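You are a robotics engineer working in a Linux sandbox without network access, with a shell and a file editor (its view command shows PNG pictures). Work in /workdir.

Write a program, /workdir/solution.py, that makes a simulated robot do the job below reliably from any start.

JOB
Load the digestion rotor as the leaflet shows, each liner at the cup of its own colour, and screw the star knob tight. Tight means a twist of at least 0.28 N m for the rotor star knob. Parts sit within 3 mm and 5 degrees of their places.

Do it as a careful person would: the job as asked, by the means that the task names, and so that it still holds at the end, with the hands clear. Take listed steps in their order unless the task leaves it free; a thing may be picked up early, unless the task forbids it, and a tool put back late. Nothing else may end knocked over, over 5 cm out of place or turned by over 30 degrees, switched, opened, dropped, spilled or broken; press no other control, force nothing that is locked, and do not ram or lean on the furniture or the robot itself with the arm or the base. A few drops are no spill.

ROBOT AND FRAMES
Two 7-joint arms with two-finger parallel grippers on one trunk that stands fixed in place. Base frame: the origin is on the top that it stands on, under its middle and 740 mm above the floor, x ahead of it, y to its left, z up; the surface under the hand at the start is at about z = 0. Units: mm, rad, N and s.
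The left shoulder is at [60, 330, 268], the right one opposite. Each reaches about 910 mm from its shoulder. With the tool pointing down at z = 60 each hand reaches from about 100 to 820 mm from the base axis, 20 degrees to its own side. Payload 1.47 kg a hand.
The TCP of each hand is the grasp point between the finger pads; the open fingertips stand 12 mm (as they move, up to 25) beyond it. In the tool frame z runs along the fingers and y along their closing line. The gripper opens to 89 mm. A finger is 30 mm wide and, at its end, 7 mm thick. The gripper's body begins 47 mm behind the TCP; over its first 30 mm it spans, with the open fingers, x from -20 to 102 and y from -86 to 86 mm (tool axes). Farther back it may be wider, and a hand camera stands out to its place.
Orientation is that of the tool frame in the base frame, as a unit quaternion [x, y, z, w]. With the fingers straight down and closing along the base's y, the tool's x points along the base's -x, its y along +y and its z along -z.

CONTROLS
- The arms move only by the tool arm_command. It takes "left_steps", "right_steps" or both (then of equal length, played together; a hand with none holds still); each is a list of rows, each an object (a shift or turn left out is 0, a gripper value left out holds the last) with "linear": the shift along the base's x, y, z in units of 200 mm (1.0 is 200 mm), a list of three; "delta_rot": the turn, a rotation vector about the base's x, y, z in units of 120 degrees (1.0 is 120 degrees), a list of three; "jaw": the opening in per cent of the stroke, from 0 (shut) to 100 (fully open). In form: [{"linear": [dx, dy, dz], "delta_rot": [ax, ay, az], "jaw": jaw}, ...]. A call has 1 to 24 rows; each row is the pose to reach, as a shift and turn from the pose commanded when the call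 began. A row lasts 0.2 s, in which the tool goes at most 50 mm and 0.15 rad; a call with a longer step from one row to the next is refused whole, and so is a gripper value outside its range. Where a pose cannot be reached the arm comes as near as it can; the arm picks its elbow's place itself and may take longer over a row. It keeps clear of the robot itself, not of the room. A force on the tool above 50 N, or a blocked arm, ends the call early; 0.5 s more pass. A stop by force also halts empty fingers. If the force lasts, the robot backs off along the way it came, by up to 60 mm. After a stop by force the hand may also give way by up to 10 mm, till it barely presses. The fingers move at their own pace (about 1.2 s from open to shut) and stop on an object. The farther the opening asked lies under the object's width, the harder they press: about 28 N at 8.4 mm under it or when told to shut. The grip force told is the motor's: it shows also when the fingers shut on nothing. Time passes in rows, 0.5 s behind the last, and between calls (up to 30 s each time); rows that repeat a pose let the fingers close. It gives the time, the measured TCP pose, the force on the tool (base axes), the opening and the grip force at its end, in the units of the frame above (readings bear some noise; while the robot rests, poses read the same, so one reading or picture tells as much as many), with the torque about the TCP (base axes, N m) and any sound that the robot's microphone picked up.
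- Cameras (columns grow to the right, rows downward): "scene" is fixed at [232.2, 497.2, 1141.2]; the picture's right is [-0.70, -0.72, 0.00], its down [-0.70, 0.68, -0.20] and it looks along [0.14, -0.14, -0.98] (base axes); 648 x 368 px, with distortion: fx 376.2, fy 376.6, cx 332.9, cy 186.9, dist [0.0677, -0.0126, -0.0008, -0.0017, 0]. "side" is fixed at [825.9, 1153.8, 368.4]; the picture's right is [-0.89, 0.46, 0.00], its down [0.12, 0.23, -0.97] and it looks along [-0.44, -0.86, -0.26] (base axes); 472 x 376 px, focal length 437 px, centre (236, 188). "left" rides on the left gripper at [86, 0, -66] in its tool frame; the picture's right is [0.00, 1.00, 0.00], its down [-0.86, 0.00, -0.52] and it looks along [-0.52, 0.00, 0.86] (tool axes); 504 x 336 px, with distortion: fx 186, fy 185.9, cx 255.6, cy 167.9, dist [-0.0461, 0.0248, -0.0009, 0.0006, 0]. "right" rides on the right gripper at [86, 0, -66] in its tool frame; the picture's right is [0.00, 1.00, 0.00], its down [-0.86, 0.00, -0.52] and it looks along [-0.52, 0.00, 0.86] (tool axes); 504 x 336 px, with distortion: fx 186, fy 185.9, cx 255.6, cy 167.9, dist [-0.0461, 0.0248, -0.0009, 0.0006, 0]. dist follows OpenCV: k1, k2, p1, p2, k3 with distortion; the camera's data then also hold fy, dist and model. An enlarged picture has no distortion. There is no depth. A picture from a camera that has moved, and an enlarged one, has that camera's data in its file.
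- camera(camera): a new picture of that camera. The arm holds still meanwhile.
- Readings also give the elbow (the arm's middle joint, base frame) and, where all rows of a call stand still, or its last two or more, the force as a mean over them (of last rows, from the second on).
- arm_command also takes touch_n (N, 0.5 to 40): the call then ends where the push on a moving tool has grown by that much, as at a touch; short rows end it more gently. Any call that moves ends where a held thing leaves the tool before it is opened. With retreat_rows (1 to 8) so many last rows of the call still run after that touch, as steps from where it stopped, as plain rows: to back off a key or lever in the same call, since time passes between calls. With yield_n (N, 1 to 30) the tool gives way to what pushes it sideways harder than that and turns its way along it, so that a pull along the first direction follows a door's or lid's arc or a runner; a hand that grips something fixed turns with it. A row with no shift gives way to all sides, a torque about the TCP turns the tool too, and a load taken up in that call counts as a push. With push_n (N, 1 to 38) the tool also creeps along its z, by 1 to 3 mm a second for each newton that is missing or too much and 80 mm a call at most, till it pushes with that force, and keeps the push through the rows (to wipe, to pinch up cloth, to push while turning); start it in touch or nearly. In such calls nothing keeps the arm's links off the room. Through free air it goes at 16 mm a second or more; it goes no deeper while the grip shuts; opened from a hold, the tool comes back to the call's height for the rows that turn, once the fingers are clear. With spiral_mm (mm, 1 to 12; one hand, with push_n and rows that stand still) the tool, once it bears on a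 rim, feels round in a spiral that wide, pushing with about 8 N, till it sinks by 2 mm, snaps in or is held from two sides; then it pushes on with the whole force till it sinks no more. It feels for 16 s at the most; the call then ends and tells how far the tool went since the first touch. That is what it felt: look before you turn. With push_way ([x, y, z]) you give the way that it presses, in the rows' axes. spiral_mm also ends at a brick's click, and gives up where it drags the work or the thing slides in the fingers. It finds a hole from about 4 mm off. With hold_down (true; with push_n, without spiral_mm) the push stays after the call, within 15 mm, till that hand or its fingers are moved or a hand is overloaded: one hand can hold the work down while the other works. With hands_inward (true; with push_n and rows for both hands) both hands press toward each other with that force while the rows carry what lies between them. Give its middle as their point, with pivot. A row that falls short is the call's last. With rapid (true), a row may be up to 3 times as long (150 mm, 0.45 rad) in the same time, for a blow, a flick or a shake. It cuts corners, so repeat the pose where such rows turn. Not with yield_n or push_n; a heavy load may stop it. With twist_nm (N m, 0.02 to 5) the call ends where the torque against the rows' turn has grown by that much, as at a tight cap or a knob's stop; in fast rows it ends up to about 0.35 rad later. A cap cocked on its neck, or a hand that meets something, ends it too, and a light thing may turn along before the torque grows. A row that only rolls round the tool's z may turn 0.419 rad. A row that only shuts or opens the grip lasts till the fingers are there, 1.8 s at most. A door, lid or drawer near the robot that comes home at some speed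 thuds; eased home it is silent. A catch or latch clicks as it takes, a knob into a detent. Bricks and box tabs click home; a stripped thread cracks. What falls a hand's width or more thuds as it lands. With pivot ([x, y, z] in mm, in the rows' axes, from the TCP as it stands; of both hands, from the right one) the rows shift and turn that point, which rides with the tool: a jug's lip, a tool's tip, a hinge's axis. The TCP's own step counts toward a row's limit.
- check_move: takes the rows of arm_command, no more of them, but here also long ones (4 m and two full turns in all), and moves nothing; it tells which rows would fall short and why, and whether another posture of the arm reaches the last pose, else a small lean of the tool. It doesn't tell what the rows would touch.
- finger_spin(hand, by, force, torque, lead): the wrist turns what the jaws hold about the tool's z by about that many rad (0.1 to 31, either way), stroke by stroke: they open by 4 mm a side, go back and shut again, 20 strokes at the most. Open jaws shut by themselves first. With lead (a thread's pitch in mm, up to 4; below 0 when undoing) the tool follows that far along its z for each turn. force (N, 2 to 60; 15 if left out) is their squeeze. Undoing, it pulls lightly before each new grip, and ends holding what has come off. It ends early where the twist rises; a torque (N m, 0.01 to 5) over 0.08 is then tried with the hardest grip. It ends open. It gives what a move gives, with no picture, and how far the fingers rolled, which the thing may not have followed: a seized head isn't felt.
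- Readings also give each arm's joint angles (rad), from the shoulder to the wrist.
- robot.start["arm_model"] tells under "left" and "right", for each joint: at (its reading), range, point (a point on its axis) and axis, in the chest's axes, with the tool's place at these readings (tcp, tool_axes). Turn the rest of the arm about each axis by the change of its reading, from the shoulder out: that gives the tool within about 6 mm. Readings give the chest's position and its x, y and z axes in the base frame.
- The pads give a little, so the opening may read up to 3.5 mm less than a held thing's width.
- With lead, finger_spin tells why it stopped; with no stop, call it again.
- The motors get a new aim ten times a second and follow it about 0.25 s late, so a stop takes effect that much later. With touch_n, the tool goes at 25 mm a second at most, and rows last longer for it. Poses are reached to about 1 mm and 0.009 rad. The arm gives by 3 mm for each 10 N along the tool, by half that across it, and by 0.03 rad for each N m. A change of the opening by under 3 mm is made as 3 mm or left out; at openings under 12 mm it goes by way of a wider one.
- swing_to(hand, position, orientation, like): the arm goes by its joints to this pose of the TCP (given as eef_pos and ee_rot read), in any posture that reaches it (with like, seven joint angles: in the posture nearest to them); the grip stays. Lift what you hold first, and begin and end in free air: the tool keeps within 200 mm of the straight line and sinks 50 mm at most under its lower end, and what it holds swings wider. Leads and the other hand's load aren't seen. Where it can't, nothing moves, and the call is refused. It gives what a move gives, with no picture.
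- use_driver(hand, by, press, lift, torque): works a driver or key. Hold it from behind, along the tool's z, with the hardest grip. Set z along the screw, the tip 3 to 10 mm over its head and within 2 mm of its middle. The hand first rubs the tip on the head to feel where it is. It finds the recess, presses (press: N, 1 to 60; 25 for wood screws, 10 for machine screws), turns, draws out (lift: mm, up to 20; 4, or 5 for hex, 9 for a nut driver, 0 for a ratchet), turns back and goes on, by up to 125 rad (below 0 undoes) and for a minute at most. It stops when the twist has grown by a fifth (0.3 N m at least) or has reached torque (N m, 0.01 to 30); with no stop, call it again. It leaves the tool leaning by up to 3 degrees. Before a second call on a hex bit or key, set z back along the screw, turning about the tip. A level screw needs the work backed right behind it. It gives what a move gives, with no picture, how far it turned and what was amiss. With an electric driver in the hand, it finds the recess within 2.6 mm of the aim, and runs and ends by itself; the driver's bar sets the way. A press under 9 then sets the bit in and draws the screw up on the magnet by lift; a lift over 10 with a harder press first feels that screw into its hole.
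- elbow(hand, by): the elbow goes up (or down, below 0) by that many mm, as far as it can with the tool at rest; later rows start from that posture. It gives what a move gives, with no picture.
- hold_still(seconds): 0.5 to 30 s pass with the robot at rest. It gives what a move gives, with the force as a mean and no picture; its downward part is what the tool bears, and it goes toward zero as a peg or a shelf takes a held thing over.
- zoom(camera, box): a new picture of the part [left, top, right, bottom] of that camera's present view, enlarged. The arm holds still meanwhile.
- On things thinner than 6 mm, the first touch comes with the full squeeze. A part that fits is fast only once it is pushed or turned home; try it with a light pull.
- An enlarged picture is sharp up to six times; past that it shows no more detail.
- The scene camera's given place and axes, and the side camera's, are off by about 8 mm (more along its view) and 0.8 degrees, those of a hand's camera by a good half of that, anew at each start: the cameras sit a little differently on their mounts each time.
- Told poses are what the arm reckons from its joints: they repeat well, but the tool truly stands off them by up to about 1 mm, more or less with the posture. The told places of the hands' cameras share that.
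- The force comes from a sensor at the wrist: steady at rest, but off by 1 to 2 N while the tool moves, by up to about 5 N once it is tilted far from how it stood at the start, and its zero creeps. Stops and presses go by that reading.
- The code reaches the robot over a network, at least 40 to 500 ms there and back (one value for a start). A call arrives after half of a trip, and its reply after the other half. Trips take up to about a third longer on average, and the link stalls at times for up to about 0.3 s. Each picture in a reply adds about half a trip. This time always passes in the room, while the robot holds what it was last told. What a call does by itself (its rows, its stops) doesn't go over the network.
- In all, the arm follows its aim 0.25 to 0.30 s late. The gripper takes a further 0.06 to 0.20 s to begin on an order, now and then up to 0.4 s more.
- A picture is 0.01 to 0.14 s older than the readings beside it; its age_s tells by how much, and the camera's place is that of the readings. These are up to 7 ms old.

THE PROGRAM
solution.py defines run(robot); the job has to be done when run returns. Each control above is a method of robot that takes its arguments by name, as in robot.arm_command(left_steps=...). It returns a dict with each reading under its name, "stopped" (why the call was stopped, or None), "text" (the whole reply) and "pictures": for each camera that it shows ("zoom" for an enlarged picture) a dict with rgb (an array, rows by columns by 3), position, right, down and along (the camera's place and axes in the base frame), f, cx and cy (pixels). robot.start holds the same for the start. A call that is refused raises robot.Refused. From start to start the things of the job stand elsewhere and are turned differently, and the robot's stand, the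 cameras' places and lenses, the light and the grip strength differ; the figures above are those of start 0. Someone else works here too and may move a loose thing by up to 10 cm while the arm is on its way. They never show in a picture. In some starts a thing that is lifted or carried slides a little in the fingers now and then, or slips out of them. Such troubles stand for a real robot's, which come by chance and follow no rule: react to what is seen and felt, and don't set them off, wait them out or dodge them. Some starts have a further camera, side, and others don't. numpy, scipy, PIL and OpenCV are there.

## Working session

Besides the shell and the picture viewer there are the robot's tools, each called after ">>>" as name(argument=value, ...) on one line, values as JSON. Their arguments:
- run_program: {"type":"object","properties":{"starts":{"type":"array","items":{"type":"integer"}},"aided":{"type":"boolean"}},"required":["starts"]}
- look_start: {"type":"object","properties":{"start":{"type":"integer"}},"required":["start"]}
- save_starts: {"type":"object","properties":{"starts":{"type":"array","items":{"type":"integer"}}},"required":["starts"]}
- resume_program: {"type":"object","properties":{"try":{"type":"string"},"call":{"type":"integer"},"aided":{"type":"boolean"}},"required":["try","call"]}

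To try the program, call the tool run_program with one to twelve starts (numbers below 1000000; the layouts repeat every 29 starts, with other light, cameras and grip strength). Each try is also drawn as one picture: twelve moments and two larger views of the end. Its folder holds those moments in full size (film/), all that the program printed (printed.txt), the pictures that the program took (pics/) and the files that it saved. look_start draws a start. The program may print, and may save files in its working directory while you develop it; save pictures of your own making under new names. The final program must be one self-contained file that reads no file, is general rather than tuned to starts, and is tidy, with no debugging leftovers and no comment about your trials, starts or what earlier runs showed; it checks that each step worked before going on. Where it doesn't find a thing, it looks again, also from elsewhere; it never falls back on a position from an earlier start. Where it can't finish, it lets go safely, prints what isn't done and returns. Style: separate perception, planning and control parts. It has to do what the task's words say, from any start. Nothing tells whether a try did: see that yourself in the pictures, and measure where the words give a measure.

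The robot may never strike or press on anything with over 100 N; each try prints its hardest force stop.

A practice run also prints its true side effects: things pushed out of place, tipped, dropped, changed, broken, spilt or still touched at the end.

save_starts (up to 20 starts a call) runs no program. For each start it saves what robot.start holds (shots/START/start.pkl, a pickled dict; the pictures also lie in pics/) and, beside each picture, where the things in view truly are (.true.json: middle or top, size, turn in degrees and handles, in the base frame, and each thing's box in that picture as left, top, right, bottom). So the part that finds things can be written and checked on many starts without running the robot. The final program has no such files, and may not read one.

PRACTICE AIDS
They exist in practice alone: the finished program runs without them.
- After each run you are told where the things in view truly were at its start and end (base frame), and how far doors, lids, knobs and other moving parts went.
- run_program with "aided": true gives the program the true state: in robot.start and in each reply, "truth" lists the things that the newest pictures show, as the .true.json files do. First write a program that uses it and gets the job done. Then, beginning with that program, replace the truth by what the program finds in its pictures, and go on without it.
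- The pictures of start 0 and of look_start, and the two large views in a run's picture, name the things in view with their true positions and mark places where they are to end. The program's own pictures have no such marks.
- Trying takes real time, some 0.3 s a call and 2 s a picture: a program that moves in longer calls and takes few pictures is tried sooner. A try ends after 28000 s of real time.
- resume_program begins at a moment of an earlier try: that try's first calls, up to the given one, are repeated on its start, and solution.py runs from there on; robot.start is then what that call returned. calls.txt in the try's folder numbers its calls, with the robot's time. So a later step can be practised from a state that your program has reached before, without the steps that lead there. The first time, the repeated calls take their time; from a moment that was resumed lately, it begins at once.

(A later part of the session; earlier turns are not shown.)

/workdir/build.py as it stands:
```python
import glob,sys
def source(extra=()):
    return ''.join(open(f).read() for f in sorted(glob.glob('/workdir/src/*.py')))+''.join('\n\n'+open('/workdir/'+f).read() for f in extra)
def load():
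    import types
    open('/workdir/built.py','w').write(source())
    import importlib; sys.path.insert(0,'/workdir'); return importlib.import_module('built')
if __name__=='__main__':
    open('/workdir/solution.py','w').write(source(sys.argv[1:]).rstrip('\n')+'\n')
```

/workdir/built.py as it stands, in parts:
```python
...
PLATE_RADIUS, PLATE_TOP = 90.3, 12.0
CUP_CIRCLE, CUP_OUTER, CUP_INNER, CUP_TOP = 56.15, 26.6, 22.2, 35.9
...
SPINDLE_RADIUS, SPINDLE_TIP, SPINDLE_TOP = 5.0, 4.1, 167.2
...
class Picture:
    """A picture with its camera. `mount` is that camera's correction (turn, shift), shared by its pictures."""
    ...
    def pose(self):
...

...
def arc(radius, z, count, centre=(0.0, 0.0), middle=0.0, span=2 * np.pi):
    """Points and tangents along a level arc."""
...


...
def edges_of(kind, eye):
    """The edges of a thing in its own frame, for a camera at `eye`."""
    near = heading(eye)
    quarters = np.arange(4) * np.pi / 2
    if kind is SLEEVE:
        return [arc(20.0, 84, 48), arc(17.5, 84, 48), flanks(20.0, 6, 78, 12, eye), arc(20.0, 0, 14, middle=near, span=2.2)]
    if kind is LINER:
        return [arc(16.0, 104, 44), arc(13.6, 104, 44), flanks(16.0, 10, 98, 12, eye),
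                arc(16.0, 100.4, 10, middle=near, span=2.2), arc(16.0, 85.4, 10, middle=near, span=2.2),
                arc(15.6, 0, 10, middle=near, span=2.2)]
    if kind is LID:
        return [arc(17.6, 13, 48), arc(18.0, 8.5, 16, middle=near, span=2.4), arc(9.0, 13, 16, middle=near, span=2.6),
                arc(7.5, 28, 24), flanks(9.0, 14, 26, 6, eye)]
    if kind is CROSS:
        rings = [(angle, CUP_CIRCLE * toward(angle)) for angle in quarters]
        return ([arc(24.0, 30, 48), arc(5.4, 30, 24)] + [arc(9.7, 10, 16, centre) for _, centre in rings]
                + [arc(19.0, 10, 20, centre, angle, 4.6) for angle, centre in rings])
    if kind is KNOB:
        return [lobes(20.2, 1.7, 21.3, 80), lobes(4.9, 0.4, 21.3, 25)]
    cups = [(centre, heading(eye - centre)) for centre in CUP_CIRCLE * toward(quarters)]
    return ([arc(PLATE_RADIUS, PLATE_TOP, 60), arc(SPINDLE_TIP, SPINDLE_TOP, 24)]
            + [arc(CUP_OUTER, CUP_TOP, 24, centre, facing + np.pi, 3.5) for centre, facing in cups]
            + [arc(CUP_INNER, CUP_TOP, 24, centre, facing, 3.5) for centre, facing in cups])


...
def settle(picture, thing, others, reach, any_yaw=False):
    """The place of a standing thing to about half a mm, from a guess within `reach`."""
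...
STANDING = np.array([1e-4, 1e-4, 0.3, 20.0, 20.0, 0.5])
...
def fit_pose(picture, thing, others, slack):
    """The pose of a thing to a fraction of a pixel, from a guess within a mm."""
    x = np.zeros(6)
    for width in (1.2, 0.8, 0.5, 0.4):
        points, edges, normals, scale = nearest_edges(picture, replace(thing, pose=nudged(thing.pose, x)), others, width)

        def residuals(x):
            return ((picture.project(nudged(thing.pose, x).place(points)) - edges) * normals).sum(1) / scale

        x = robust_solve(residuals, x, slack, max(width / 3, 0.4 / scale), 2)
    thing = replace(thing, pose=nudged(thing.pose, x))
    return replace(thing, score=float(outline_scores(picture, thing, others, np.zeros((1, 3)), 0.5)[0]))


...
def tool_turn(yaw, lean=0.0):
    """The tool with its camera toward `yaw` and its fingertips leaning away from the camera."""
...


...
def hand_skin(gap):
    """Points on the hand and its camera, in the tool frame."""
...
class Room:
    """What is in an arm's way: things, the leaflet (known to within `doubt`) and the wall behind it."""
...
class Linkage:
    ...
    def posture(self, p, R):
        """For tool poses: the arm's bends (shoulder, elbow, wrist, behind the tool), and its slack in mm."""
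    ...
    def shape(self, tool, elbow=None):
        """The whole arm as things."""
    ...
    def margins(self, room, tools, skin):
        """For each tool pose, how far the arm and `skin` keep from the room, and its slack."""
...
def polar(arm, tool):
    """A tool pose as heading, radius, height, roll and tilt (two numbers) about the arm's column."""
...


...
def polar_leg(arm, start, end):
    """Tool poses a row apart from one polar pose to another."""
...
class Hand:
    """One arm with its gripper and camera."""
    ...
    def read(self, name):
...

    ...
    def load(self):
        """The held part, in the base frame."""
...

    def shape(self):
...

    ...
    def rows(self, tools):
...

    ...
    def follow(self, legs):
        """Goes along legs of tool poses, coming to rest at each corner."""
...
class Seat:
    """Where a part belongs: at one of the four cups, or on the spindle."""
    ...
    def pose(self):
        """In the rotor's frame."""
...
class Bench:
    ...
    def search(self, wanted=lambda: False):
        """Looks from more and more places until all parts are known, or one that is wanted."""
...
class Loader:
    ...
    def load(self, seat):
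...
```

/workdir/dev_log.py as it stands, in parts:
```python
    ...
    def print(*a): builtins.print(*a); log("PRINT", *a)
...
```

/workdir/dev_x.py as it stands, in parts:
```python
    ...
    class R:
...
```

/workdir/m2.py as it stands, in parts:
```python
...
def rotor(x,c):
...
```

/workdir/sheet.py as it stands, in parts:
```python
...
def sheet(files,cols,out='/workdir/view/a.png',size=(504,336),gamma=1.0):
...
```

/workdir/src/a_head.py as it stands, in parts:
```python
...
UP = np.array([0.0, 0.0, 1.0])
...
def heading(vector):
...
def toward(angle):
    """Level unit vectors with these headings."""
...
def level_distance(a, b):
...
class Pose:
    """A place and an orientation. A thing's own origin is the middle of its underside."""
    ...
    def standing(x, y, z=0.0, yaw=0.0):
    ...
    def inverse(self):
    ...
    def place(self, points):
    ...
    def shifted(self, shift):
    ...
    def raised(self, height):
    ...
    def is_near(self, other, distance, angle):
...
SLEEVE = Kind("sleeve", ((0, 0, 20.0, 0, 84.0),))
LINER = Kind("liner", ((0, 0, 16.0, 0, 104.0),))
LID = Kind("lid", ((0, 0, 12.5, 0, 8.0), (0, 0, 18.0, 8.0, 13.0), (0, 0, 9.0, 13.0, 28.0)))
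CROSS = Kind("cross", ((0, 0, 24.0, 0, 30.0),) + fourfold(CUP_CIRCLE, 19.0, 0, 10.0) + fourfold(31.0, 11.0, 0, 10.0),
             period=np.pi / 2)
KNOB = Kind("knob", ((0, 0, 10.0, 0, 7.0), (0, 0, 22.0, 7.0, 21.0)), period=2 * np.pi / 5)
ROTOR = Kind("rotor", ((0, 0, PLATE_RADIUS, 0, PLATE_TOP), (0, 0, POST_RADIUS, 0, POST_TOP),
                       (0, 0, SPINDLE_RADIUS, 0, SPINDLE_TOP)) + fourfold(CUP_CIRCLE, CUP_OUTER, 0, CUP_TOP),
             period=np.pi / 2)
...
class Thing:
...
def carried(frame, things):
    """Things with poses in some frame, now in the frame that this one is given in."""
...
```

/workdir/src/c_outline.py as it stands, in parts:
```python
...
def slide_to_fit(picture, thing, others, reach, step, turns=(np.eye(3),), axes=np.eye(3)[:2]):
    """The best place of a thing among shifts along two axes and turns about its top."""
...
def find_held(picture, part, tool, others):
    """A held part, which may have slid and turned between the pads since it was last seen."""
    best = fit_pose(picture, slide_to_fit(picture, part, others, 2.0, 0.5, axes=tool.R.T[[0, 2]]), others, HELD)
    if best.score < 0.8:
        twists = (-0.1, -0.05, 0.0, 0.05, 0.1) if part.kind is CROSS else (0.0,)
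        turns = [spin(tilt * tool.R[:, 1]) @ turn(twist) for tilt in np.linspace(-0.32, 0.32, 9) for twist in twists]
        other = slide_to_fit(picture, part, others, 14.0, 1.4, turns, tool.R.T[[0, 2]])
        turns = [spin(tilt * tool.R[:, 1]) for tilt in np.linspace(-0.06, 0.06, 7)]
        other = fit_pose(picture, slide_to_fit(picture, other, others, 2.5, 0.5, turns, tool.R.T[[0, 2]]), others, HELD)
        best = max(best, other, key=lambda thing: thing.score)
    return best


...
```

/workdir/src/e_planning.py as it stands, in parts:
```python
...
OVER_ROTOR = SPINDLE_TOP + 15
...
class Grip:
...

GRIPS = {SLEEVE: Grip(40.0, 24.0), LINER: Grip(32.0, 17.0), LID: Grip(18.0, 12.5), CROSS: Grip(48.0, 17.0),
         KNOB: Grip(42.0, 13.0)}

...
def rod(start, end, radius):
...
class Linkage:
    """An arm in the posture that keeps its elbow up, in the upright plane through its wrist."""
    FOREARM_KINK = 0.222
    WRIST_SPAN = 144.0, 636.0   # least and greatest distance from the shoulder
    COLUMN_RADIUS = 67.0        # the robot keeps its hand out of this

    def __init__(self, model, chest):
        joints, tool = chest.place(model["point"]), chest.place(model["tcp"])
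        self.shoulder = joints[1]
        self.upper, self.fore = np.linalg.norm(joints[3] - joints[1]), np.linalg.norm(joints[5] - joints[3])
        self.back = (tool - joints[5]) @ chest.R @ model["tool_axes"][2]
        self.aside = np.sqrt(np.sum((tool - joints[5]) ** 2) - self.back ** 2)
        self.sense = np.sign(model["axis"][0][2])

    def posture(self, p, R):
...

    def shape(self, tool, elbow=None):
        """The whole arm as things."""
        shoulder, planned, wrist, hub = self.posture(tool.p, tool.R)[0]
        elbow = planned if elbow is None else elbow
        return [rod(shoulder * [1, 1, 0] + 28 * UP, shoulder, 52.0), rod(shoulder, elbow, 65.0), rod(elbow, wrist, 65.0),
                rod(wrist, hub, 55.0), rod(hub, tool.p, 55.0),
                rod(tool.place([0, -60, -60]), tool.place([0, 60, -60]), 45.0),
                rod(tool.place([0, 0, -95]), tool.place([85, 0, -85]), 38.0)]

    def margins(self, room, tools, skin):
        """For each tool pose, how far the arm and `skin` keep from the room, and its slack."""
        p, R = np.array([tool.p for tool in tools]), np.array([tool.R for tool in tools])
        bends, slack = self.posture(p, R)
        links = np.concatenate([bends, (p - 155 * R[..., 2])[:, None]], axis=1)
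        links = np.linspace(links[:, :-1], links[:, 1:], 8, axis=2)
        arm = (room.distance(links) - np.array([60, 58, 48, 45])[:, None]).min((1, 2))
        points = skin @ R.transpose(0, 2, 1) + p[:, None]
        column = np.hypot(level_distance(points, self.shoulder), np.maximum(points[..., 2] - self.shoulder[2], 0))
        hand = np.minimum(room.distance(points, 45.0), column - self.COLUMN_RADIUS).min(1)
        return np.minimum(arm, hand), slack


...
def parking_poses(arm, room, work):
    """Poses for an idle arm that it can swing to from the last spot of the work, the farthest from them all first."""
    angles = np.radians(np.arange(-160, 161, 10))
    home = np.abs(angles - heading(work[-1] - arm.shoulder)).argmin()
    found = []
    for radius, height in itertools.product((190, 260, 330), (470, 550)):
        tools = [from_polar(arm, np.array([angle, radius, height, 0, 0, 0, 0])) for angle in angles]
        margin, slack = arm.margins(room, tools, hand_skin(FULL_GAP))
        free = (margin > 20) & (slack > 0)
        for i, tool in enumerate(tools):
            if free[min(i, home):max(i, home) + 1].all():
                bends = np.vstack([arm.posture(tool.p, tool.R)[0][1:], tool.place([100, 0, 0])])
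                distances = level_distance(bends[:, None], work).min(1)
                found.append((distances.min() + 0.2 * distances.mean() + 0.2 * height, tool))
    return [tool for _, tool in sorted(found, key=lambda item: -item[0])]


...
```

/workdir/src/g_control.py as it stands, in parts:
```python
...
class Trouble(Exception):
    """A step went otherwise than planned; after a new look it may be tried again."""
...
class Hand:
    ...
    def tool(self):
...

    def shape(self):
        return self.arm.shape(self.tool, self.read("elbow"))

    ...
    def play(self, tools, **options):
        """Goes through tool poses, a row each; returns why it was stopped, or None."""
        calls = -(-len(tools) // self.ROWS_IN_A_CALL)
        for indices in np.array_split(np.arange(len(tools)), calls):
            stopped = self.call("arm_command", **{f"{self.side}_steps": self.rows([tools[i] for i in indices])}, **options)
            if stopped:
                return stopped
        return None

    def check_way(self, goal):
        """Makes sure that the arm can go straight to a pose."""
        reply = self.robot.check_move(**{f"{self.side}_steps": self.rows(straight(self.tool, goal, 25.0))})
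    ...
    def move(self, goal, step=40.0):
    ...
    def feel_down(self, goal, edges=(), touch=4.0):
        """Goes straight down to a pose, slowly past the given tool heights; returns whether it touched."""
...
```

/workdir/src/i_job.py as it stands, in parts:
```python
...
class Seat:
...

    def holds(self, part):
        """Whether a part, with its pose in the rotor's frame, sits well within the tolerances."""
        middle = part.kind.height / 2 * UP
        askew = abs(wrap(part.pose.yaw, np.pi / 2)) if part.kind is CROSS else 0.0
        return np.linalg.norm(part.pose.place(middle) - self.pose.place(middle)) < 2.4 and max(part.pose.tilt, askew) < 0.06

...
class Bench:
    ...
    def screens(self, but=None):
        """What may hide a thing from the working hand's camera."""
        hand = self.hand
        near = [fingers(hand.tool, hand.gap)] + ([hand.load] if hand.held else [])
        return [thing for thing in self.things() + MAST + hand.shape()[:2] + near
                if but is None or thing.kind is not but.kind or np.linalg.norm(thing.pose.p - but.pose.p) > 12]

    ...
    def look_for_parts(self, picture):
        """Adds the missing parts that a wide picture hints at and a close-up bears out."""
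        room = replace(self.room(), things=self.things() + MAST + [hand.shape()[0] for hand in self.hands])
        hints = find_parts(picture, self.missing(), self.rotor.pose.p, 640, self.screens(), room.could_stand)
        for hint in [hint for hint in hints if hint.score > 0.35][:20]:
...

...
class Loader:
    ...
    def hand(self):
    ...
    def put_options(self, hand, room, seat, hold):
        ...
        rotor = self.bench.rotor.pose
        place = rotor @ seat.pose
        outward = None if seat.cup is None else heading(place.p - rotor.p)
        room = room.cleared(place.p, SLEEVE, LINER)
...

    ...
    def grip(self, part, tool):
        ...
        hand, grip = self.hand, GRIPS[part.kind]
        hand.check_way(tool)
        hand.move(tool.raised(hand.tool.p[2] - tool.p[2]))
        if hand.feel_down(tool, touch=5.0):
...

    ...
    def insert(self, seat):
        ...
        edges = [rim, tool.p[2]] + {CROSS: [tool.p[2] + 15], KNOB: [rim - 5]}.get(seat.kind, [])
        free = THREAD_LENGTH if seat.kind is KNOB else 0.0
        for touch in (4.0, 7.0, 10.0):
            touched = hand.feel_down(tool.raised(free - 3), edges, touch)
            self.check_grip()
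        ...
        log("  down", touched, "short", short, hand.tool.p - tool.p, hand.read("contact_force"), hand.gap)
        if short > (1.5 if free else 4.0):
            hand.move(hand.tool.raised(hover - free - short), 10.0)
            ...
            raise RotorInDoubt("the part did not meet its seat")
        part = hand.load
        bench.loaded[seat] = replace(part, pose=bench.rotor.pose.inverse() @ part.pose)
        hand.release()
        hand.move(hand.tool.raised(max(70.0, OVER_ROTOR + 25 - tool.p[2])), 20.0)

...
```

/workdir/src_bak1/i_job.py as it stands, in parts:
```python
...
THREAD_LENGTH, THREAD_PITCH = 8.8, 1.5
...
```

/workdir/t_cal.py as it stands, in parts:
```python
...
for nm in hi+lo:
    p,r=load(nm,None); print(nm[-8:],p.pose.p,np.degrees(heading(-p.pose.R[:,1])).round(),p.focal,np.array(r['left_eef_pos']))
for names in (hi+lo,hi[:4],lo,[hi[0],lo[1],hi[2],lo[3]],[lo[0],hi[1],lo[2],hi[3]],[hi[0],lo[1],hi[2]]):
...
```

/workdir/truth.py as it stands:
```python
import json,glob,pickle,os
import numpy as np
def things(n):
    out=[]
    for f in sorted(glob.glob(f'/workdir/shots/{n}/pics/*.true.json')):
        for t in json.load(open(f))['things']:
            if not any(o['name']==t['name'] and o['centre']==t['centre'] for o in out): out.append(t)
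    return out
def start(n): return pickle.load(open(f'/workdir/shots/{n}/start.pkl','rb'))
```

```bash
cd /workdir && cat > m6.py <<'EOF'
def run(robot):
    import re
    np.set_printoptions(precision=1, suppress=True, linewidth=200)
    l, r = Hand(robot, "left"), Hand(robot, "right")
    def go(h, x):
        h.follow([polar_leg(h.arm, polar(h.arm, h.tool), np.array(x, float))])
        for o in (l, r): o.reading = h.reading
    go(r, [0.9, 450, 330, 0, 0, 0, 0])
    go(l, [1.5, 330, 550, 0, 0, 0, 0])
    for berth in ([2.8, 330, 550], [2.6, 450, 420], [2.0, 450, 420]):
        go(l, berth + [0, 0, 0, 0]); print("berth", berth, l.read("elbow"))
        for bearing in (-0.5,):
          for z in (290, 200, 110):
            out = []
            for roll in (-2.2, -1.5, -0.7, 0, 0.7, 1.5, 2.2):
                ds = np.linspace(320, 110, 22)
                tools = []
                for d in ds:
                    p = l.arm.shoulder * [1, 1, 0] + d * toward(np.array(bearing)) + z * UP
                    tools.append(Pose(p, tool_turn(heading(p - r.arm.shoulder) + roll)))
                t = robot.check_move(right_steps=r.rows(tools))["text"]
                m = re.search(r"row[s]? (\d+)", t)
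                if not m: out.append("all"); continue
                k = int(m.group(1)) - 1
                room = Room(l.shape(), Pose.standing(2000, 2000))
                bends = r.arm.posture(tools[k].p, tools[k].R)[0]
                out.append("%d%s(m%.0f)" % (ds[k], "A" if "other arm" in t[:200] else "B" if "body" in t[:200] else "?", r.arm.margins(room, [tools[k]], hand_skin(88.8))[0][0]))
            print(" z", z, out)
EOF
python3 build.py m6.py
```

```text
(no output)
```

>>> run_program(starts=[27])

```text
start 27: the program ran to its end; ended at 21 s after 68 calls; force stops 0; side effects: none; picture: runs/017_start27/film.png
truly, at the start (base frame, mm): digestion rotor middle [258.0, 253.0, 84.0], turned -42.0 degrees; pressure sleeve middle [475.0, 236.0, 42.0], turned -29.0 degrees; red banded liner middle [205.0, -140.0, 52.0], turned -137.0 degrees; liner lid middle [282.0, 81.0, 14.0], turned -112.0 degrees; pressure sleeve middle [451.0, 405.0, 42.0], turned 83.0 degrees; yellow banded liner middle [180.0, 106.0, 52.0], turned 103.0 degrees; liner lid middle [367.0, 159.0, 14.0], turned -73.0 degrees; pressure sleeve middle [587.0, 252.0, 42.0], turned -141.0 degrees; green banded liner middle [314.0, 14.0, 52.0], turned -71.0 degrees; liner lid middle [458.0, 311.0, 14.0], turned 124.0 degrees; pressure sleeve middle [611.0, 354.0, 42.0], turned -98.0 degrees; blue banded liner middle [62.0, 128.0, 52.0], turned 32.0 degrees; liner lid middle [445.0, 144.0, 14.0], turned -45.0 degrees; rotor clamping cross middle [554.0, 476.0, 15.0], turned 56.0 degrees; rotor star knob middle [207.0, -59.0, 11.0], turned 123.0 degrees; leaflet middle [550.0, -21.0, 133.0], turned -136.0 degrees
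truly, at the end (base frame, mm): digestion rotor middle [258.0, 253.0, 84.0], turned -42.0 degrees; pressure sleeve middle [475.0, 236.0, 42.0], turned -29.0 degrees; red banded liner middle [205.0, -140.0, 52.0], turned -137.0 degrees; liner lid middle [282.0, 81.0, 14.0], turned -112.0 degrees; pressure sleeve middle [451.0, 405.0, 42.0], turned 83.0 degrees; yellow banded liner middle [180.0, 106.0, 52.0], turned 103.0 degrees; liner lid middle [367.0, 159.0, 14.0], turned -73.0 degrees; pressure sleeve middle [587.0, 252.0, 42.0], turned -141.0 degrees; green banded liner middle [314.0, 14.0, 52.0], turned -71.0 degrees; liner lid middle [458.0, 311.0, 14.0], turned 124.0 degrees; pressure sleeve middle [611.0, 354.0, 42.0], turned -98.0 degrees; blue banded liner middle [62.0, 128.0, 52.0], turned 32.0 degrees; liner lid middle [445.0, 144.0, 14.0], turned -45.0 degrees; rotor clamping cross middle [554.0, 476.0, 15.0], turned 56.0 degrees; rotor star knob middle [207.0, -59.0, 11.0], turned 123.0 degrees; leaflet middle [550.0, -21.0, 133.0], turned -136.0 degrees
berth [2.8, 330, 550] [ 13.2 248.  550.1]
 z 290 ['180A(m62)', '190A(m72)', '200A(m64)', '220A(m71)', '180A(m50)', '240A(m69)', '200A(m56)']
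 z 200 ['190A(m68)', '190A(m68)', '200A(m54)', '190A(m37)', '210A(m64)', '240A(m66)', '190A(m57)']
 z 110 ['170A(m48)', '170A(m48)', '180A(m47)', '170A(m30)', '170A(m36)', '170A(m9)', '170A(m42)']
berth [2.6, 450, 420] [  2. 316. 560.]
 z 290 ['180A(m73)', '180A(m72)', '200A(m68)', '210A(m69)', '190A(m60)', '230A(m69)', '180A(m62)']
 z 200 ['190A(m69)', '190A(m68)', '200A(m52)', '210A(m55)', '200A(m53)', '240A(m64)', '180A(m46)']
 z 110 ['170A(m44)', '170A(m43)', '180A(m47)', '180A(m40)', '170A(m36)', '170A(m9)', '170A(m38)']
berth [2.0, 450, 420] [ 27.  358.1 562. ]
 z 290 ['180A(m72)', '180A(m71)', '190A(m55)', '210A(m68)', '180A(m44)', '230A(m67)', '180A(m58)']
 z 200 ['190A(m69)', '190A(m68)', '180A(m33)', '220A(m65)', '180A(m34)', '240A(m65)', '180A(m47)']
 z 110 ['170A(m44)', '170A(m43)', '170A(m36)', '180A(m40)', '170A(m34)', '170A(m9)', '170A(m38)']
```

```bash
cd /workdir && grep -nE "PRINT|\[call" runs/015_start27/log.txt | cut -c1-330 | head -20; grep -n -B1 -A3 -i "refus" runs/015_start27/calls.txt | cut -c1-300 | head -20; tail -12 runs/015_start27/calls.txt | cut -c1-250
```

```text
1:  3     [call 3 elbow] None 
4:  8     [call 8 elbow] None 
6: 11     [call 11 elbow] None 
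24: 33     [call 33 elbow] None 
27: 38     [call 38 elbow] None 
42: 54     [call 54 arm_command] stopped in row 12 (left hand): the force on the tool changed by as much as was asked; the commanded pose now lies on the row's line, as far along as the tool got 
51: 67     [call 67 elbow] None 
71: 77     [call 77 arm_command] stopped in row 6 (left hand): the force on the tool changed by as much as was asked; the commanded pose now lies on the row's line, as far along as the tool got 
72: 78     [call 78 arm_command] stopped in row 4 (left hand): the force on the tool changed by as much as was asked; the commanded pose now lies on the row's line, as far along as the tool got 
73: 79     [call 79 arm_command] stopped in row 4 (left hand): the force on the tool changed by as much as was asked; the commanded pose now lies on the row's line, as far along as the tool got 
75: 80 PRINT sleeve at the blue cup: the part stopped 22 mm short of its seat
77: 84     [call 84 elbow] None 
87: 90     [call 90 arm_command] stopped in row 12 (left hand): the force on the tool changed by as much as was asked; the commanded pose now lies on the row's line, as far along as the tool got 
93: 96     [call 96 elbow] None 
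95:100     [call 100 elbow] None 
102:114     [call 114 elbow] None 
112:120     [call 120 arm_command] stopped in row 12 (right hand): the force on the tool changed by as much as was asked; the commanded pose now lies on the row's line, as far along as the tool got 
118:126     [call 126 elbow] None 
122:137     [call 137 elbow] None 
132:143     [call 143 arm_command] stopped in row 7 (left hand): the force on the tool changed by as much as was asked; the commanded pose now lies on the row's line, as far along as the tool got 
201 338.6 s camera
202 339.6 s arm_command
203 339.7 s camera
204 342.8 s arm_command
205 342.9 s camera
206 343.9 s arm_command
207 344.0 s camera
208 345.0 s arm_command
209 345.2 s camera
210 346.2 s arm_command
211 346.4 s camera
212 350.0 s arm_command
```

```bash
cd /workdir && sed -n 56,92p runs/015_start27/log.txt | grep -v "pic " | cut -c1-200; echo ...; grep -n "PRINT" runs/015_start27/log.txt | cut -c1-300
```

```text
 70 held 0.78 shift [-0.11 -0.26  0.02] turn [ 0.05 -0.11  6.5 ] gap 39.30
 70 measure rotor 0.69 shift [ 0.57  3.13 -0.47] top [ 0.57  3.13 -0.47] tilt 0.00
 70   off [-3.44 -3.51 57.95] 0.41 [ 0.19 -0.97 -0.27  2.96 -0.06  1.2   1.25]
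 72 held 0.81 shift [-0.12 -0.12 -0.35] turn [-0.16 -0.14 -6.12] gap 39.30
 72 measure rotor 0.79 shift [-0.74 -3.03  0.47] top [-0.74 -3.03  0.47] tilt 0.00
 72   off [ 3.94  3.2  56.64] 0.22 [ 0.22 -0.91 -0.3   2.92 -0.08  1.19  1.15]
 74 held 0.78 shift [ 0.5  -0.2   0.15] turn [-0.02 -0.07  7.53] gap 39.30
 74 measure rotor 0.70 shift [ 0.53  3.17 -0.32] top [ 0.53  3.17 -0.32] tilt 0.00
 74   off [-3.75 -2.85 58.42] 0.28 [ 0.19 -0.96 -0.27  2.95 -0.06  1.2   1.23]
 77     [call 77 arm_command] stopped in row 6 (left hand): the force on the tool changed by as much as was asked; the commanded pose now lies on the row's line, as far along as the tool got 
 78     [call 78 arm_command] stopped in row 4 (left hand): the force on the tool changed by as much as was asked; the commanded pose now lies on the row's line, as far along as the tool got 
 79     [call 79 arm_command] stopped in row 4 (left hand): the force on the tool changed by as much as was asked; the commanded pose now lies on the row's line, as far along as the tool got 
 79   down True short 22.11 [-0.07  0.2  22.11] [-0.5  0.1  0.3] 39.30
 80 PRINT sleeve at the blue cup: the part stopped 22 mm short of its seat
 82 put sleeve at the blue cup 15.31 [ -0.08 201.39  99.79   1.07   0.     0.18  -0.  ]
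 84     [call 84 elbow] None 
 85 held 0.80 shift [-0.16  0.46  0.08] turn [ 0.04 -0.05  4.02] gap 39.30
 85 measure rotor 0.85 shift [-0.77 -2.91  0.1 ] top [-0.77 -2.91  0.1 ] tilt 0.00
 87 held 0.84 shift [ 0.55 -0.22  0.18] turn [-0.06  0.07  6.46] gap 39.30
 87 measure rotor 0.84 shift [0.07 0.02 0.31] top [0.07 0.02 0.31] tilt 0.00
 87   off [-0.03 -0.61 57.97] 0.31 [ 0.09 -0.88 -0.15  2.92  0.04  1.21  0.92]
 90     [call 90 arm_command] stopped in row 12 (left hand): the force on the tool changed by as much as was asked; the commanded pose now lies on the row's line, as far along as the tool got 
 90   down True short 0.15 [0.76 0.24 0.15] [-0.5 -0.2  0.2] 39.30
 93 measure sleeve 0.98 shift [0.16 0.69 0.06] top [-0.14  0.51  0.06] tilt 0.26
 93   seated sleeve at the blue cup [0.95 0.96 0.21] 0.26
 93 choice right 5.68 True
...
75: 80 PRINT sleeve at the blue cup: the part stopped 22 mm short of its seat
181:200 PRINT liner at the red cup: the hand fell short of its goal
183:202 PRINT liner at the red cup: the hand fell short of its goal
185:205 PRINT liner at the red cup: the robot refused a move: row 1 steps farther than a row can; nothing moved
187:207 PRINT liner at the red cup: the hand fell short of its goal
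189:210 PRINT liner at the red cup: the robot refused a move: row 1 steps farther than a row can; nothing moved
191:213 PRINT liner at the red cup: the robot refused a move: row 1 steps farther than a row can; nothing moved
193:215 PRINT liner at the red cup: the hand fell short of its goal
194:215 PRINT Not done: 7 tries at one step failed
```

```bash
cd /workdir && sed -n 52,70p runs/015_start27/log.txt | cut -c1-100; ls runs/015_start27 | head -5; ls runs/015_start27/pics | sed -n 1,40p | tr '\n' ' '; cat sheet.py; cat devlib.py
```

```text
 68 held 0.80 shift [-0.95 -0.26 -0.42] turn [ 0.22 -0.06  3.43] gap 39.30
 68    pic 6
 68 measure rotor 0.87 shift [ 0.6  -0.83 -0.26] top [ 0.6  -0.83 -0.26] tilt 0.00
 68    pic 7
 70 held 0.78 shift [-0.11 -0.26  0.02] turn [ 0.05 -0.11  6.5 ] gap 39.30
 70    pic 8
 70 measure rotor 0.69 shift [ 0.57  3.13 -0.47] top [ 0.57  3.13 -0.47] tilt 0.00
 70    pic 9
 70   off [-3.44 -3.51 57.95] 0.41 [ 0.19 -0.97 -0.27  2.96 -0.06  1.2   1.25]
 72 held 0.81 shift [-0.12 -0.12 -0.35] turn [-0.16 -0.14 -6.12] gap 39.30
 72    pic 10
 72 measure rotor 0.79 shift [-0.74 -3.03  0.47] top [-0.74 -3.03  0.47] tilt 0.00
 72    pic 11
 72   off [ 3.94  3.2  56.64] 0.22 [ 0.22 -0.91 -0.3   2.92 -0.08  1.19  1.15]
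 74 held 0.78 shift [ 0.5  -0.2   0.15] turn [-0.02 -0.07  7.53] gap 39.30
 74    pic 12
 74 measure rotor 0.70 shift [ 0.53  3.17 -0.32] top [ 0.53  3.17 -0.32] tilt 0.00
 74    pic 13
 74   off [-3.75 -2.85 58.42] 0.28 [ 0.19 -0.96 -0.27  2.95 -0.06  1.2   1.23]
calls.txt
d001_held.jpg
d002_measure.jpg
d003_held.jpg
d004_measure.jpg
000_left.json 000_left.png 000_right.json 000_right.png 000_scene.json 000_scene.png 000_side.json 000_side.png 005_zoom.json 005_zoom.png 008_zoom.json 008_zoom.png 012_zoom.json 012_zoom.png 016_zoom.json 016_zoom.png 018_left.json 018_left.png 019_zoom.json 019_zoom.png 021_zoom.json 021_zoom.png 022_zoom.json 022_zoom.png 023_zoom.json 023_zoom.png 024_zoom.json 024_zoom.png 025_zoom.json 025_zoom.png 026_zoom.json 026_zoom.png 027_zoom.json 027_zoom.png 028_zoom.json 028_zoom.png 029_zoom.json 029_zoom.png 030_zoom.json 030_zoom.png import cv2,numpy as np,sys
def sheet(files,cols,out='/workdir/view/a.png',size=(504,336),gamma=1.0):
    ims=[]
    for f in files:
        im=cv2.imread(f) if isinstance(f,str) else f
        s=min(size[0]/im.shape[1],size[1]/im.shape[0])
        if abs(s-1)>0.02 or s<1: im=cv2.resize(im,None,fx=s,fy=s,interpolation=cv2.INTER_AREA)
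        t=np.zeros((size[1],size[0],3),np.uint8); im=im[:size[1],:size[0]]; t[:im.shape[0],:im.shape[1]]=(255*(im/255.)**gamma).astype(np.uint8)
        if isinstance(f,str): cv2.putText(t,f.split('/')[-1][:-4],(4,14),0,.5,(255,0,255))
        ims.append(t)
    while len(ims)%cols: ims.append(ims[0]*0)
    cv2.imwrite(out,np.vstack([np.hstack(ims[i:i+cols]) for i in range(0,len(ims),cols)]))
if __name__=='__main__': sheet(sys.argv[3:],int(sys.argv[2]),'/workdir/view/'+sys.argv[1]+'.png')
import build; build.load()
from built import *
import json,pickle,glob,os
from truth import things,start
from sheet import sheet
np.set_printoptions(precision=2,suppress=True,linewidth=170)
def kind_of(name):
    for k in (LID,SLEEVE,CROSS,KNOB,LINER):
        if name.endswith(k.name): return k
    return ROTOR if name=='digestion rotor' else None
def true_things(n):
    out=[]
    for t in things(n):
        k=kind_of(t['name'])
        if k: out.append(Thing(k,Pose.standing(*t['centre'][:2],yaw=np.radians(t['yaw']+(45 if k in (ROTOR,CROSS) else 0))),t['name'].split()[0] if k is LINER else None))
    return out
def true_leaflet(n):
    l=[x for x in things(n) if x['name']=='leaflet']
    if not l: return Pose.standing(505,255,yaw=-np.pi/2)
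    a=np.radians(l[0]['yaw']); return Pose(np.array(l[0]['centre'][:2]+[0])-96.5*turn(a)[:,1],turn(a))
def draw(pic,ts,others=(),im=None):
    im=np.ascontiguousarray(pic.rgb[...,::-1]).copy() if im is None else im
    for t in ts:
        P,_=outline(pic,t,others)
        for u in pic.project(t.pose.place(P)): cv2.circle(im,(int(u[0]*8),int(u[1]*8)),5,(255,0,255),-1,cv2.LINE_AA,3)
        u=pic.project(t.pose.p); cv2.putText(im,f'{t.kind.name} {t.score:.2f} {t.colour or ""}',(int(np.clip(u[0],0,400)),int(np.clip(u[1],24,330))),0,.4,(0,255,255))
    return im
```

```bash
cd /workdir && python3 - <<'EOF'
from sheet import sheet
d='runs/015_start27/'
sheet([d+'d009_measure.jpg',d+'d011_measure.jpg'],2,size=(756,504))
EOF
```

```text
(no output)
```

View /workdir/view/a.png

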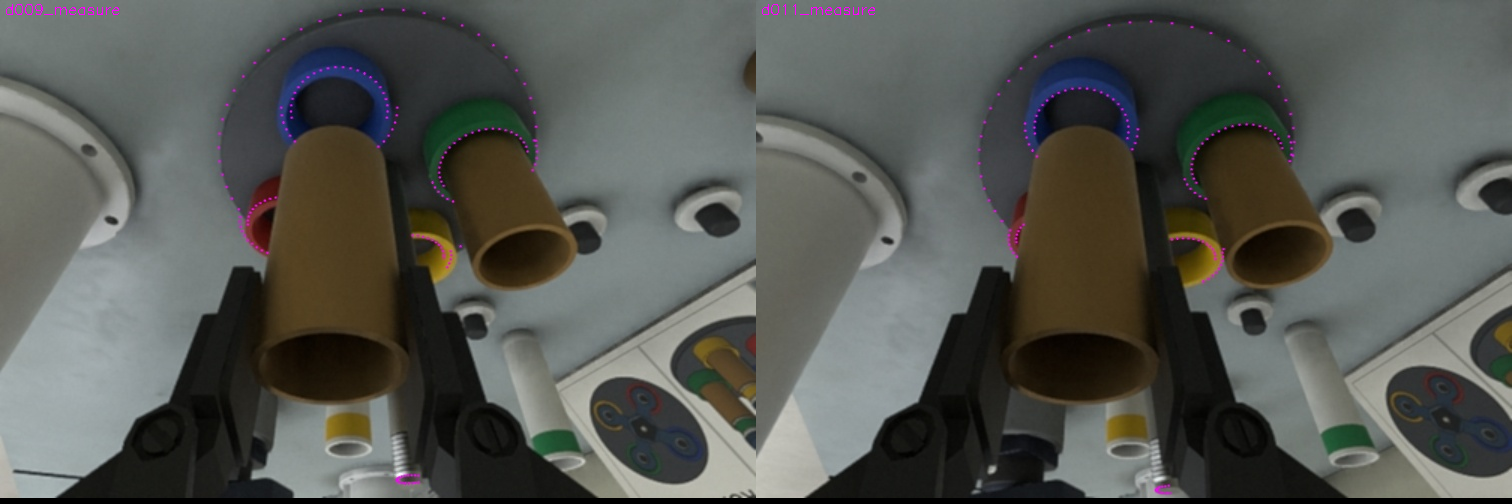

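```bash
cd /workdir && cp -r src src_bak2 && python3 - <<'EOF'
import re
def sub(f,a,b,n=1):
    s=open('src/'+f).read(); assert s.count(a)>=1,(f,a); open('src/'+f,'w').write(s.replace(a,b) if n==0 else s.replace(a,b,n))
# rotor edges
sub('c_outline.py','''    return ([arc(PLATE_RADIUS, PLATE_TOP, 60), arc(SPINDLE_TIP, SPINDLE_TOP, 24)]
''','''    return ([arc(PLATE_RADIUS, PLATE_TOP, 60), arc(PLATE_RADIUS, 0, 20, middle=near, span=2.0), arc(SPINDLE_TIP, SPINDLE_TOP, 24)]
            + [arc(CUP_OUTER, PLATE_TOP, 16, centre, facing, 2.6) for centre, facing in cups]
''')
sub('c_outline.py','''    x = np.zeros(6)
    for width in (1.2''','''    x = np.zeros(6)
    slack = slack if thing.kind.period else slack * [1, 1, 1e-3, 1, 1, 1]
    for width in (1.2''')
EOF
cat > t_rot.py <<'EOF'
from devlib import *
import built
def pic_of(d,name,mount):
    j=json.load(open(f'{d}/pics/{name}.json')); j['rgb']=cv2.imread(f'{d}/pics/{name}.png')[...,::-1].copy(); return Picture(j,mount)
def mount_of(d,side):
    import re
    for l in open(d+'/log.txt'):
        m=re.search(r'calibration %s \[(.*?)\] \[(.*?)\]'%side,l)
        if m: r=np.concatenate([np.array(m.group(1).split(),float)*1e-3,np.array(m.group(2).split(),float)])
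    return r
if __name__=='__main__':
  d='runs/015_start27'; m=mount_of(d,'left')
  print(sorted(os.listdir(d+'/pics'))[100:140:2])
EOF
python3 t_rot.py; grep -E "^(6[6-9]|7[0-4]) " runs/015_start27/calls.txt; grep -h "sight rotor" runs/015_start27/log.txt | head -4
```

```text
['166_zoom.json', '168_zoom.json', '176_zoom.json', '179_left.json', '187_zoom.json', '189_zoom.json', '196_zoom.json', '200_left.json', '209_zoom.json', '211_zoom.json', '218_zoom.json', '227_right.json', '236_right.json', '238_right.json', '241_right.json', '243_right.json', '246_right.json', '249_right.json']
66 98.9 s arm_command
67 99.9 s elbow
68 100.0 s zoom
69 102.2 s arm_command
70 102.2 s zoom
71 103.7 s arm_command
72 103.8 s zoom
73 105.2 s arm_command
74 105.3 s zoom
  4 sight rotor 0.92 [254.83 248.23   2.47] 0.06
  6 sight rotor 0.92 [254.38 256.43   2.3 ] 0.06
  9 sight rotor 0.91 [262.66 257.51   1.88] 0.06
 12 sight rotor 0.91 [264.78 249.55   2.41] 0.06
```

```bash
cd /workdir && cat >> devlib.py <<'EOF'
def pic_files(d):
    calls=[int(l.split()[0]) for l in open(d+'/calls.txt') if l.split()[-1] in ('zoom','camera') and l[0].isdigit()]
    files=sorted((f[:-5] for f in os.listdir(d+'/pics') if f.endswith('.json') and not f.startswith('000') and 'true' not in f),key=lambda f:int(f.split('_')[0]))
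    return dict(zip(calls,files))
def mount_of(d,side):
    import re
    r=np.zeros(6)
    for l in open(d+'/log.txt'):
        m=re.search(r'calibration %s \[(.*?)\] \[(.*?)\]'%side,l)
        if m: r=np.concatenate([np.array(m.group(1).split(),float)*1e-3,np.array(m.group(2).split(),float)])
    return r
def pic_of(d,call,side='left'):
    name=pic_files(d)[call]
    j=json.load(open(f'{d}/pics/{name}.json')); j['rgb']=cv2.imread(f'{d}/pics/{name}.png')[...,::-1].copy(); return Picture(j,mount_of(d,side))
CAM_IN_TOOL=None
def tool_of(pic,n=0,side='left'):
    s=start(n); t=Pose(np.array(s[side+'_eef_pos']),Rotation.from_quat(s[side+'_ee_rot']).as_matrix())
    return t.inverse()@Picture(s['pictures'][side]).told
EOF
cat > t_rot.py <<'EOF'
from devlib import *
d='runs/015_start27'
for call in (68,70,72,74):
    p=pic_of(d,call)
    rot=Thing(ROTOR,Pose.standing(258.3,253,yaw=0.06))
    riders=carried(rot.pose,[Thing(SLEEVE,Seat(SLEEVE,c).pose) for c in range(4)])
    best=None
    # held sleeve: guess from the camera place
    s=start(27); t=Pose(np.array(s['left_eef_pos']),Rotation.from_quat(s['left_ee_rot']).as_matrix()); cam=t.inverse()@Picture(s['pictures']['left']).told
    out=[]
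    for g in ([0,0],[0,3],[3,0],[-3,-2]):
        r=replace(rot,pose=rot.pose.shifted([*g,0]))
        eye=p.pose.p
        cup=min(riders,key=lambda t:level_distance(t.pose.p,eye))
        scr=[Thing(SLEEVE,cup.pose.raised(58))]
        seen=fit_pose(p,settle(p,r,scr,4.5),scr,STANDING); out.append((seen.pose.p.round(1).tolist(),round(seen.score,2)))
    print(call,out)
EOF
python3 t_rot.py
```

```text
68 [([259.1, 251.8, -0.1], 0.68), ([259.1, 251.8, -0.1], 0.68), ([259.1, 251.8, -0.1], 0.68), ([259.1, 251.8, -0.1], 0.68)]
70 [([259.1, 251.9, -0.3], 0.7), ([259.1, 251.9, -0.3], 0.7), ([259.1, 251.9, -0.3], 0.7), ([259.1, 251.9, -0.3], 0.7)]
72 [([258.9, 251.7, -0.5], 0.73), ([258.9, 251.7, -0.5], 0.73), ([258.9, 251.7, -0.5], 0.73), ([258.9, 251.7, -0.5], 0.73)]
74 [([259.0, 251.9, -0.3], 0.72), ([259.0, 251.9, -0.3], 0.72), ([259.0, 251.9, -0.3], 0.72), ([259.0, 251.9, -0.3], 0.72)]
```

```bash
cd /workdir && cat > ed.py <<'EOF'
def sub(f,a,b,n=1):
    p='/workdir/src/'+f; s=open(p).read(); assert s.count(a)>=1,(f,a); assert n==0 or s.count(a)==1,('many',f,a); open(p,'w').write(s.replace(a,b))
def between(f,a,b,new):
    "replace from the start of a up to (not including) b"
    p='/workdir/src/'+f; s=open(p).read(); assert s.count(a)==1,(f,a,s.count(a)); i=s.index(a); j=len(s) if b is None else s.index(b,i+1); open(p,'w').write(s[:i]+new+s[j:])
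EOF
python3 - <<'EOF'
from ed import *
sub('e_planning.py','''GRIPS = {SLEEVE: Grip(40.0, 24.0), LINER: Grip(32.0, 17.0), LID: Grip(18.0, 12.5), CROSS: Grip(48.0, 17.0),
         KNOB: Grip(42.0, 13.0)}''','''GRIPS = {SLEEVE: Grip(40.0, 44.0), LINER: Grip(32.0, 42.0), LID: Grip(18.0, 13.0), CROSS: Grip(48.0, 18.0),
         KNOB: Grip(42.0, 17.0)}''')
sub('e_planning.py','''    COLUMN_RADIUS = 67.0        # the robot keeps its hand out of this
''','''    COLUMN_RADIUS = 67.0        # the robot keeps its hand out of this
    KEEP_OUT = 62.0             # and its two arms this far apart
''')
between('e_planning.py','    def shape(self, tool, elbow=None):','    def margins','''    def shape(self, tool, elbow=None, spare=KEEP_OUT):
        """The whole arm as things, thicker by `spare`."""
        shoulder, planned, wrist, hub = self.posture(tool.p, tool.R)[0]
        elbow = planned if elbow is None else elbow
        links = [(shoulder * [1, 1, 0] + 28 * UP, shoulder, 52.0), (shoulder, elbow, 65.0), (elbow, wrist, 65.0),
                 (wrist, hub, 55.0), (hub, tool.p, 55.0), (*tool.place([[0, -60, -60], [0, 60, -60]]), 45.0),
                 (*tool.place([[0, 0, -95], [85, 0, -85]]), 38.0)]
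        return [rod(start, end, radius + spare) for start, end, radius in links]

''')
sub('e_planning.py','itertools.product((190, 260, 330), (470, 550))','((190, 550), (260, 470), (260, 550), (330, 470), (330, 550), (450, 420), (450, 500))')
sub('g_control.py','''    def shape(self):
        return self.arm.shape(self.tool, self.read("elbow"))''','''    def shape(self, spare=Linkage.KEEP_OUT):
        return self.arm.shape(self.tool, self.read("elbow"), spare)''')
sub('g_control.py','''            if stopped:
                return stopped
        return None''','''            if stopped:
                return stopped
            if not self.tool.is_near(tools[indices[-1]], 9.0, 0.1):
                log("short", self.reading["text"][:400])
                raise Trouble("the hand fell short of its goal")
        return None''')
sub('i_job.py','MAST + hand.shape()[:2] + near','MAST + hand.shape(0.0)[:2] + near')
sub('i_job.py','[hand.shape()[0] for hand in self.hands]','[hand.shape(0.0)[0] for hand in self.hands]')
# the liner slides its last bit
sub('i_job.py','''    def holds(self, part):''','''    def let_go(self, hold):
        """How far over its seat a part is let go: a liner slides the last bit, since fingers can't follow it into its sleeve."""
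        if self.kind is not LINER:
            return 0.0
        lowest = hold.inverse().place(hand_skin(GRIPS[LINER].width))[:, 2].min()
        return max(self.rim + 3.0 - self.pose.p[2] - lowest, 0.0)

    def holds(self, part):''')
sub('i_job.py','''        place = rotor @ seat.pose
        outward''','''        place = rotor @ seat.pose.raised(seat.let_go(hold))
        outward''')
sub('i_job.py','''        free = THREAD_LENGTH if seat.kind is KNOB else 0.0
        for touch in (4.0, 7.0, 10.0):
            touched = hand.feel_down(tool.raised(free - 3), edges, touch)''','''        free = THREAD_LENGTH if seat.kind is KNOB else seat.let_go(hand.held.pose)
        for touch in (4.0, 7.0, 10.0):
            touched = hand.feel_down(tool.raised(free - (0.0 if seat.kind is LINER and free > 2 else 5.0)), edges, touch)''')
sub('i_job.py','''        hand.check_way(tool)
        rim = tool''','''        hand.check_way(tool.raised(seat.let_go(hand.held.pose)))
        rim = tool''')
sub('i_job.py','''        if short > (1.5 if free else 4.0):''','''        if short > (1.5 if seat.kind is KNOB else 4.0):''')
sub('i_job.py','''        part = hand.load
        bench.loaded[seat] = replace(part, pose=bench.rotor.pose.inverse() @ part.pose)''','''        pose = hand.load.pose.raised(-free if seat.kind is LINER else 0.0)
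        bench.loaded[seat] = replace(hand.held, pose=bench.rotor.pose.inverse() @ pose)''')
sub('i_job.py','''        hand.move(hand.tool.raised(max(70.0, OVER_ROTOR + 25 - tool.p[2])), 20.0)''','''        hand.move(hand.tool.raised(max(70.0, OVER_ROTOR + 25 - hand.tool.p[2])), 20.0)''')
sub('c_outline.py','other = slide_to_fit(picture, part, others, 14.0, 1.4, turns, tool.R.T[[0, 2]])','other = slide_to_fit(picture, replace(part, pose=part.pose.raised(-10)), others, 18.0, 1.5, turns, tool.R.T[[0, 2]])')
EOF
python3 -c "import build;build.load()"; (python3 t_seq.py 0 1 2 3 4 5 6 7 8 9 10 11 12 13 > /tmp/a.txt 2>&1 &) ; python3 t_seq.py 14 15 16 17 18 19 20 21 22 23 25 26 27 28 > /tmp/b.txt 2>&1; sleep 20; cat /tmp/a.txt /tmp/b.txt | cut -c1-330
```

```text
0 [('l', [2.4, 450.0, 500.0]), ('r', [0.3, 190.0, 550.0])] ['lid:12 l20', '[4, -3]'] 9s
1 [('l', [2.6, 450.0, 500.0]), ('r', [2.8, 190.0, 550.0])] ['lid:11 l20', '[4, -3]'] 9s
2 [('l', [2.6, 450.0, 500.0]), ('r', [2.8, 190.0, 550.0])] ['liner:10 l20', 'lid:10 l20', '[4, -3]'] 8s
3 [('l', [2.6, 450.0, 500.0]), ('r', [2.8, 190.0, 550.0])] ['lid:11 l20', '[4, -3]'] 8s
4 [('l', [2.8, 450.0, 500.0]), ('r', [2.8, 190.0, 550.0])] ['sleeve:-3 l0 relay', 'sleeve:-3 l0 relay', 'sleeve:-3 l0 relay', 'sleeve:9 l20', '[3, -4]'] 106s
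14 [('r', [-2.6, 450.0, 500.0]), ('l', [-2.8, 190.0, 550.0])] ['sleeve:10 l20', '[4, -3]'] 7s
15 [('l', [2.8, 450.0, 500.0]), ('r', [2.8, 190.0, 550.0])] ['sleeve:9 l20', '[3, -3]'] 9s
16 [('l', [2.6, 450.0, 500.0]), ('r', [2.8, 190.0, 550.0])] ['lid:11 l20', '[4, -3]'] 8s
17 [('l', [2.8, 450.0, 500.0]), ('r', [2.8, 190.0, 550.0])] ['knob:6 l0', '[4, -3]'] 10s
18 [('l', [2.6, 450.0, 500.0]), ('r', [2.6, 190.0, 550.0])] ['lid:12 l20', 'knob:OTHER 3 l0', '[3, -4]'] 8s
19 [('l', [2.6, 450.0, 500.0]), ('r', [2.8, 190.0, 550.0])] ['sleeve:-7 l20 relay', 'lid:8 l30', 'knob:5 l0', '[4, -3]'] 9s
20 [('l', [2.6, 450.0, 500.0]), ('r', [0.3, 190.0, 550.0])] ['liner:10 l20', 'lid:11 l20', 'knob:OTHER -15 l10 relay', '[3, -3]'] 9s
21 [('r', [-2.6, 450.0, 500.0]), ('l', [-2.6, 190.0, 550.0])] ['sleeve:12 l20', 'sleeve:10 l20', '[3, -3]'] 6s
22 [('l', [2.6, 450.0, 500.0]), ('r', [2.8, 190.0, 550.0])] ['lid:11 l20', '[3, -3]'] 8s
23 [('l', [2.6, 450.0, 500.0]), ('r', [2.8, 190.0, 550.0])] ['lid:9 l30', '[4, -3]'] 8s
25 [('l', [2.6, 450.0, 500.0]), ('r', [2.6, 190.0, 550.0])] ['sleeve:9 l20', '[3, -3]'] 11s
26 [('l', [2.6, 450.0, 500.0]), ('r', [2.8, 190.0, 550.0])] ['sleeve:8 l20', 'knob:-18 l10 relay', '[4, -3]'] 9s
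27 [('l', [2.8, 450.0, 500.0]), ('r', [2.8, 190.0, 550.0])] ['sleeve:11 l20', 'sleeve:-3 l0 relay', 'sleeve:-3 l0 relay', 'sleeve:-3 l0 relay', 'liner:5 l10', '[3, -3]'] 102s
28 [('l', [2.6, 450.0, 500.0]), ('r', [2.8, 190.0, 550.0])] ['lid:10 l20', '[3, -3]'] 8s
```

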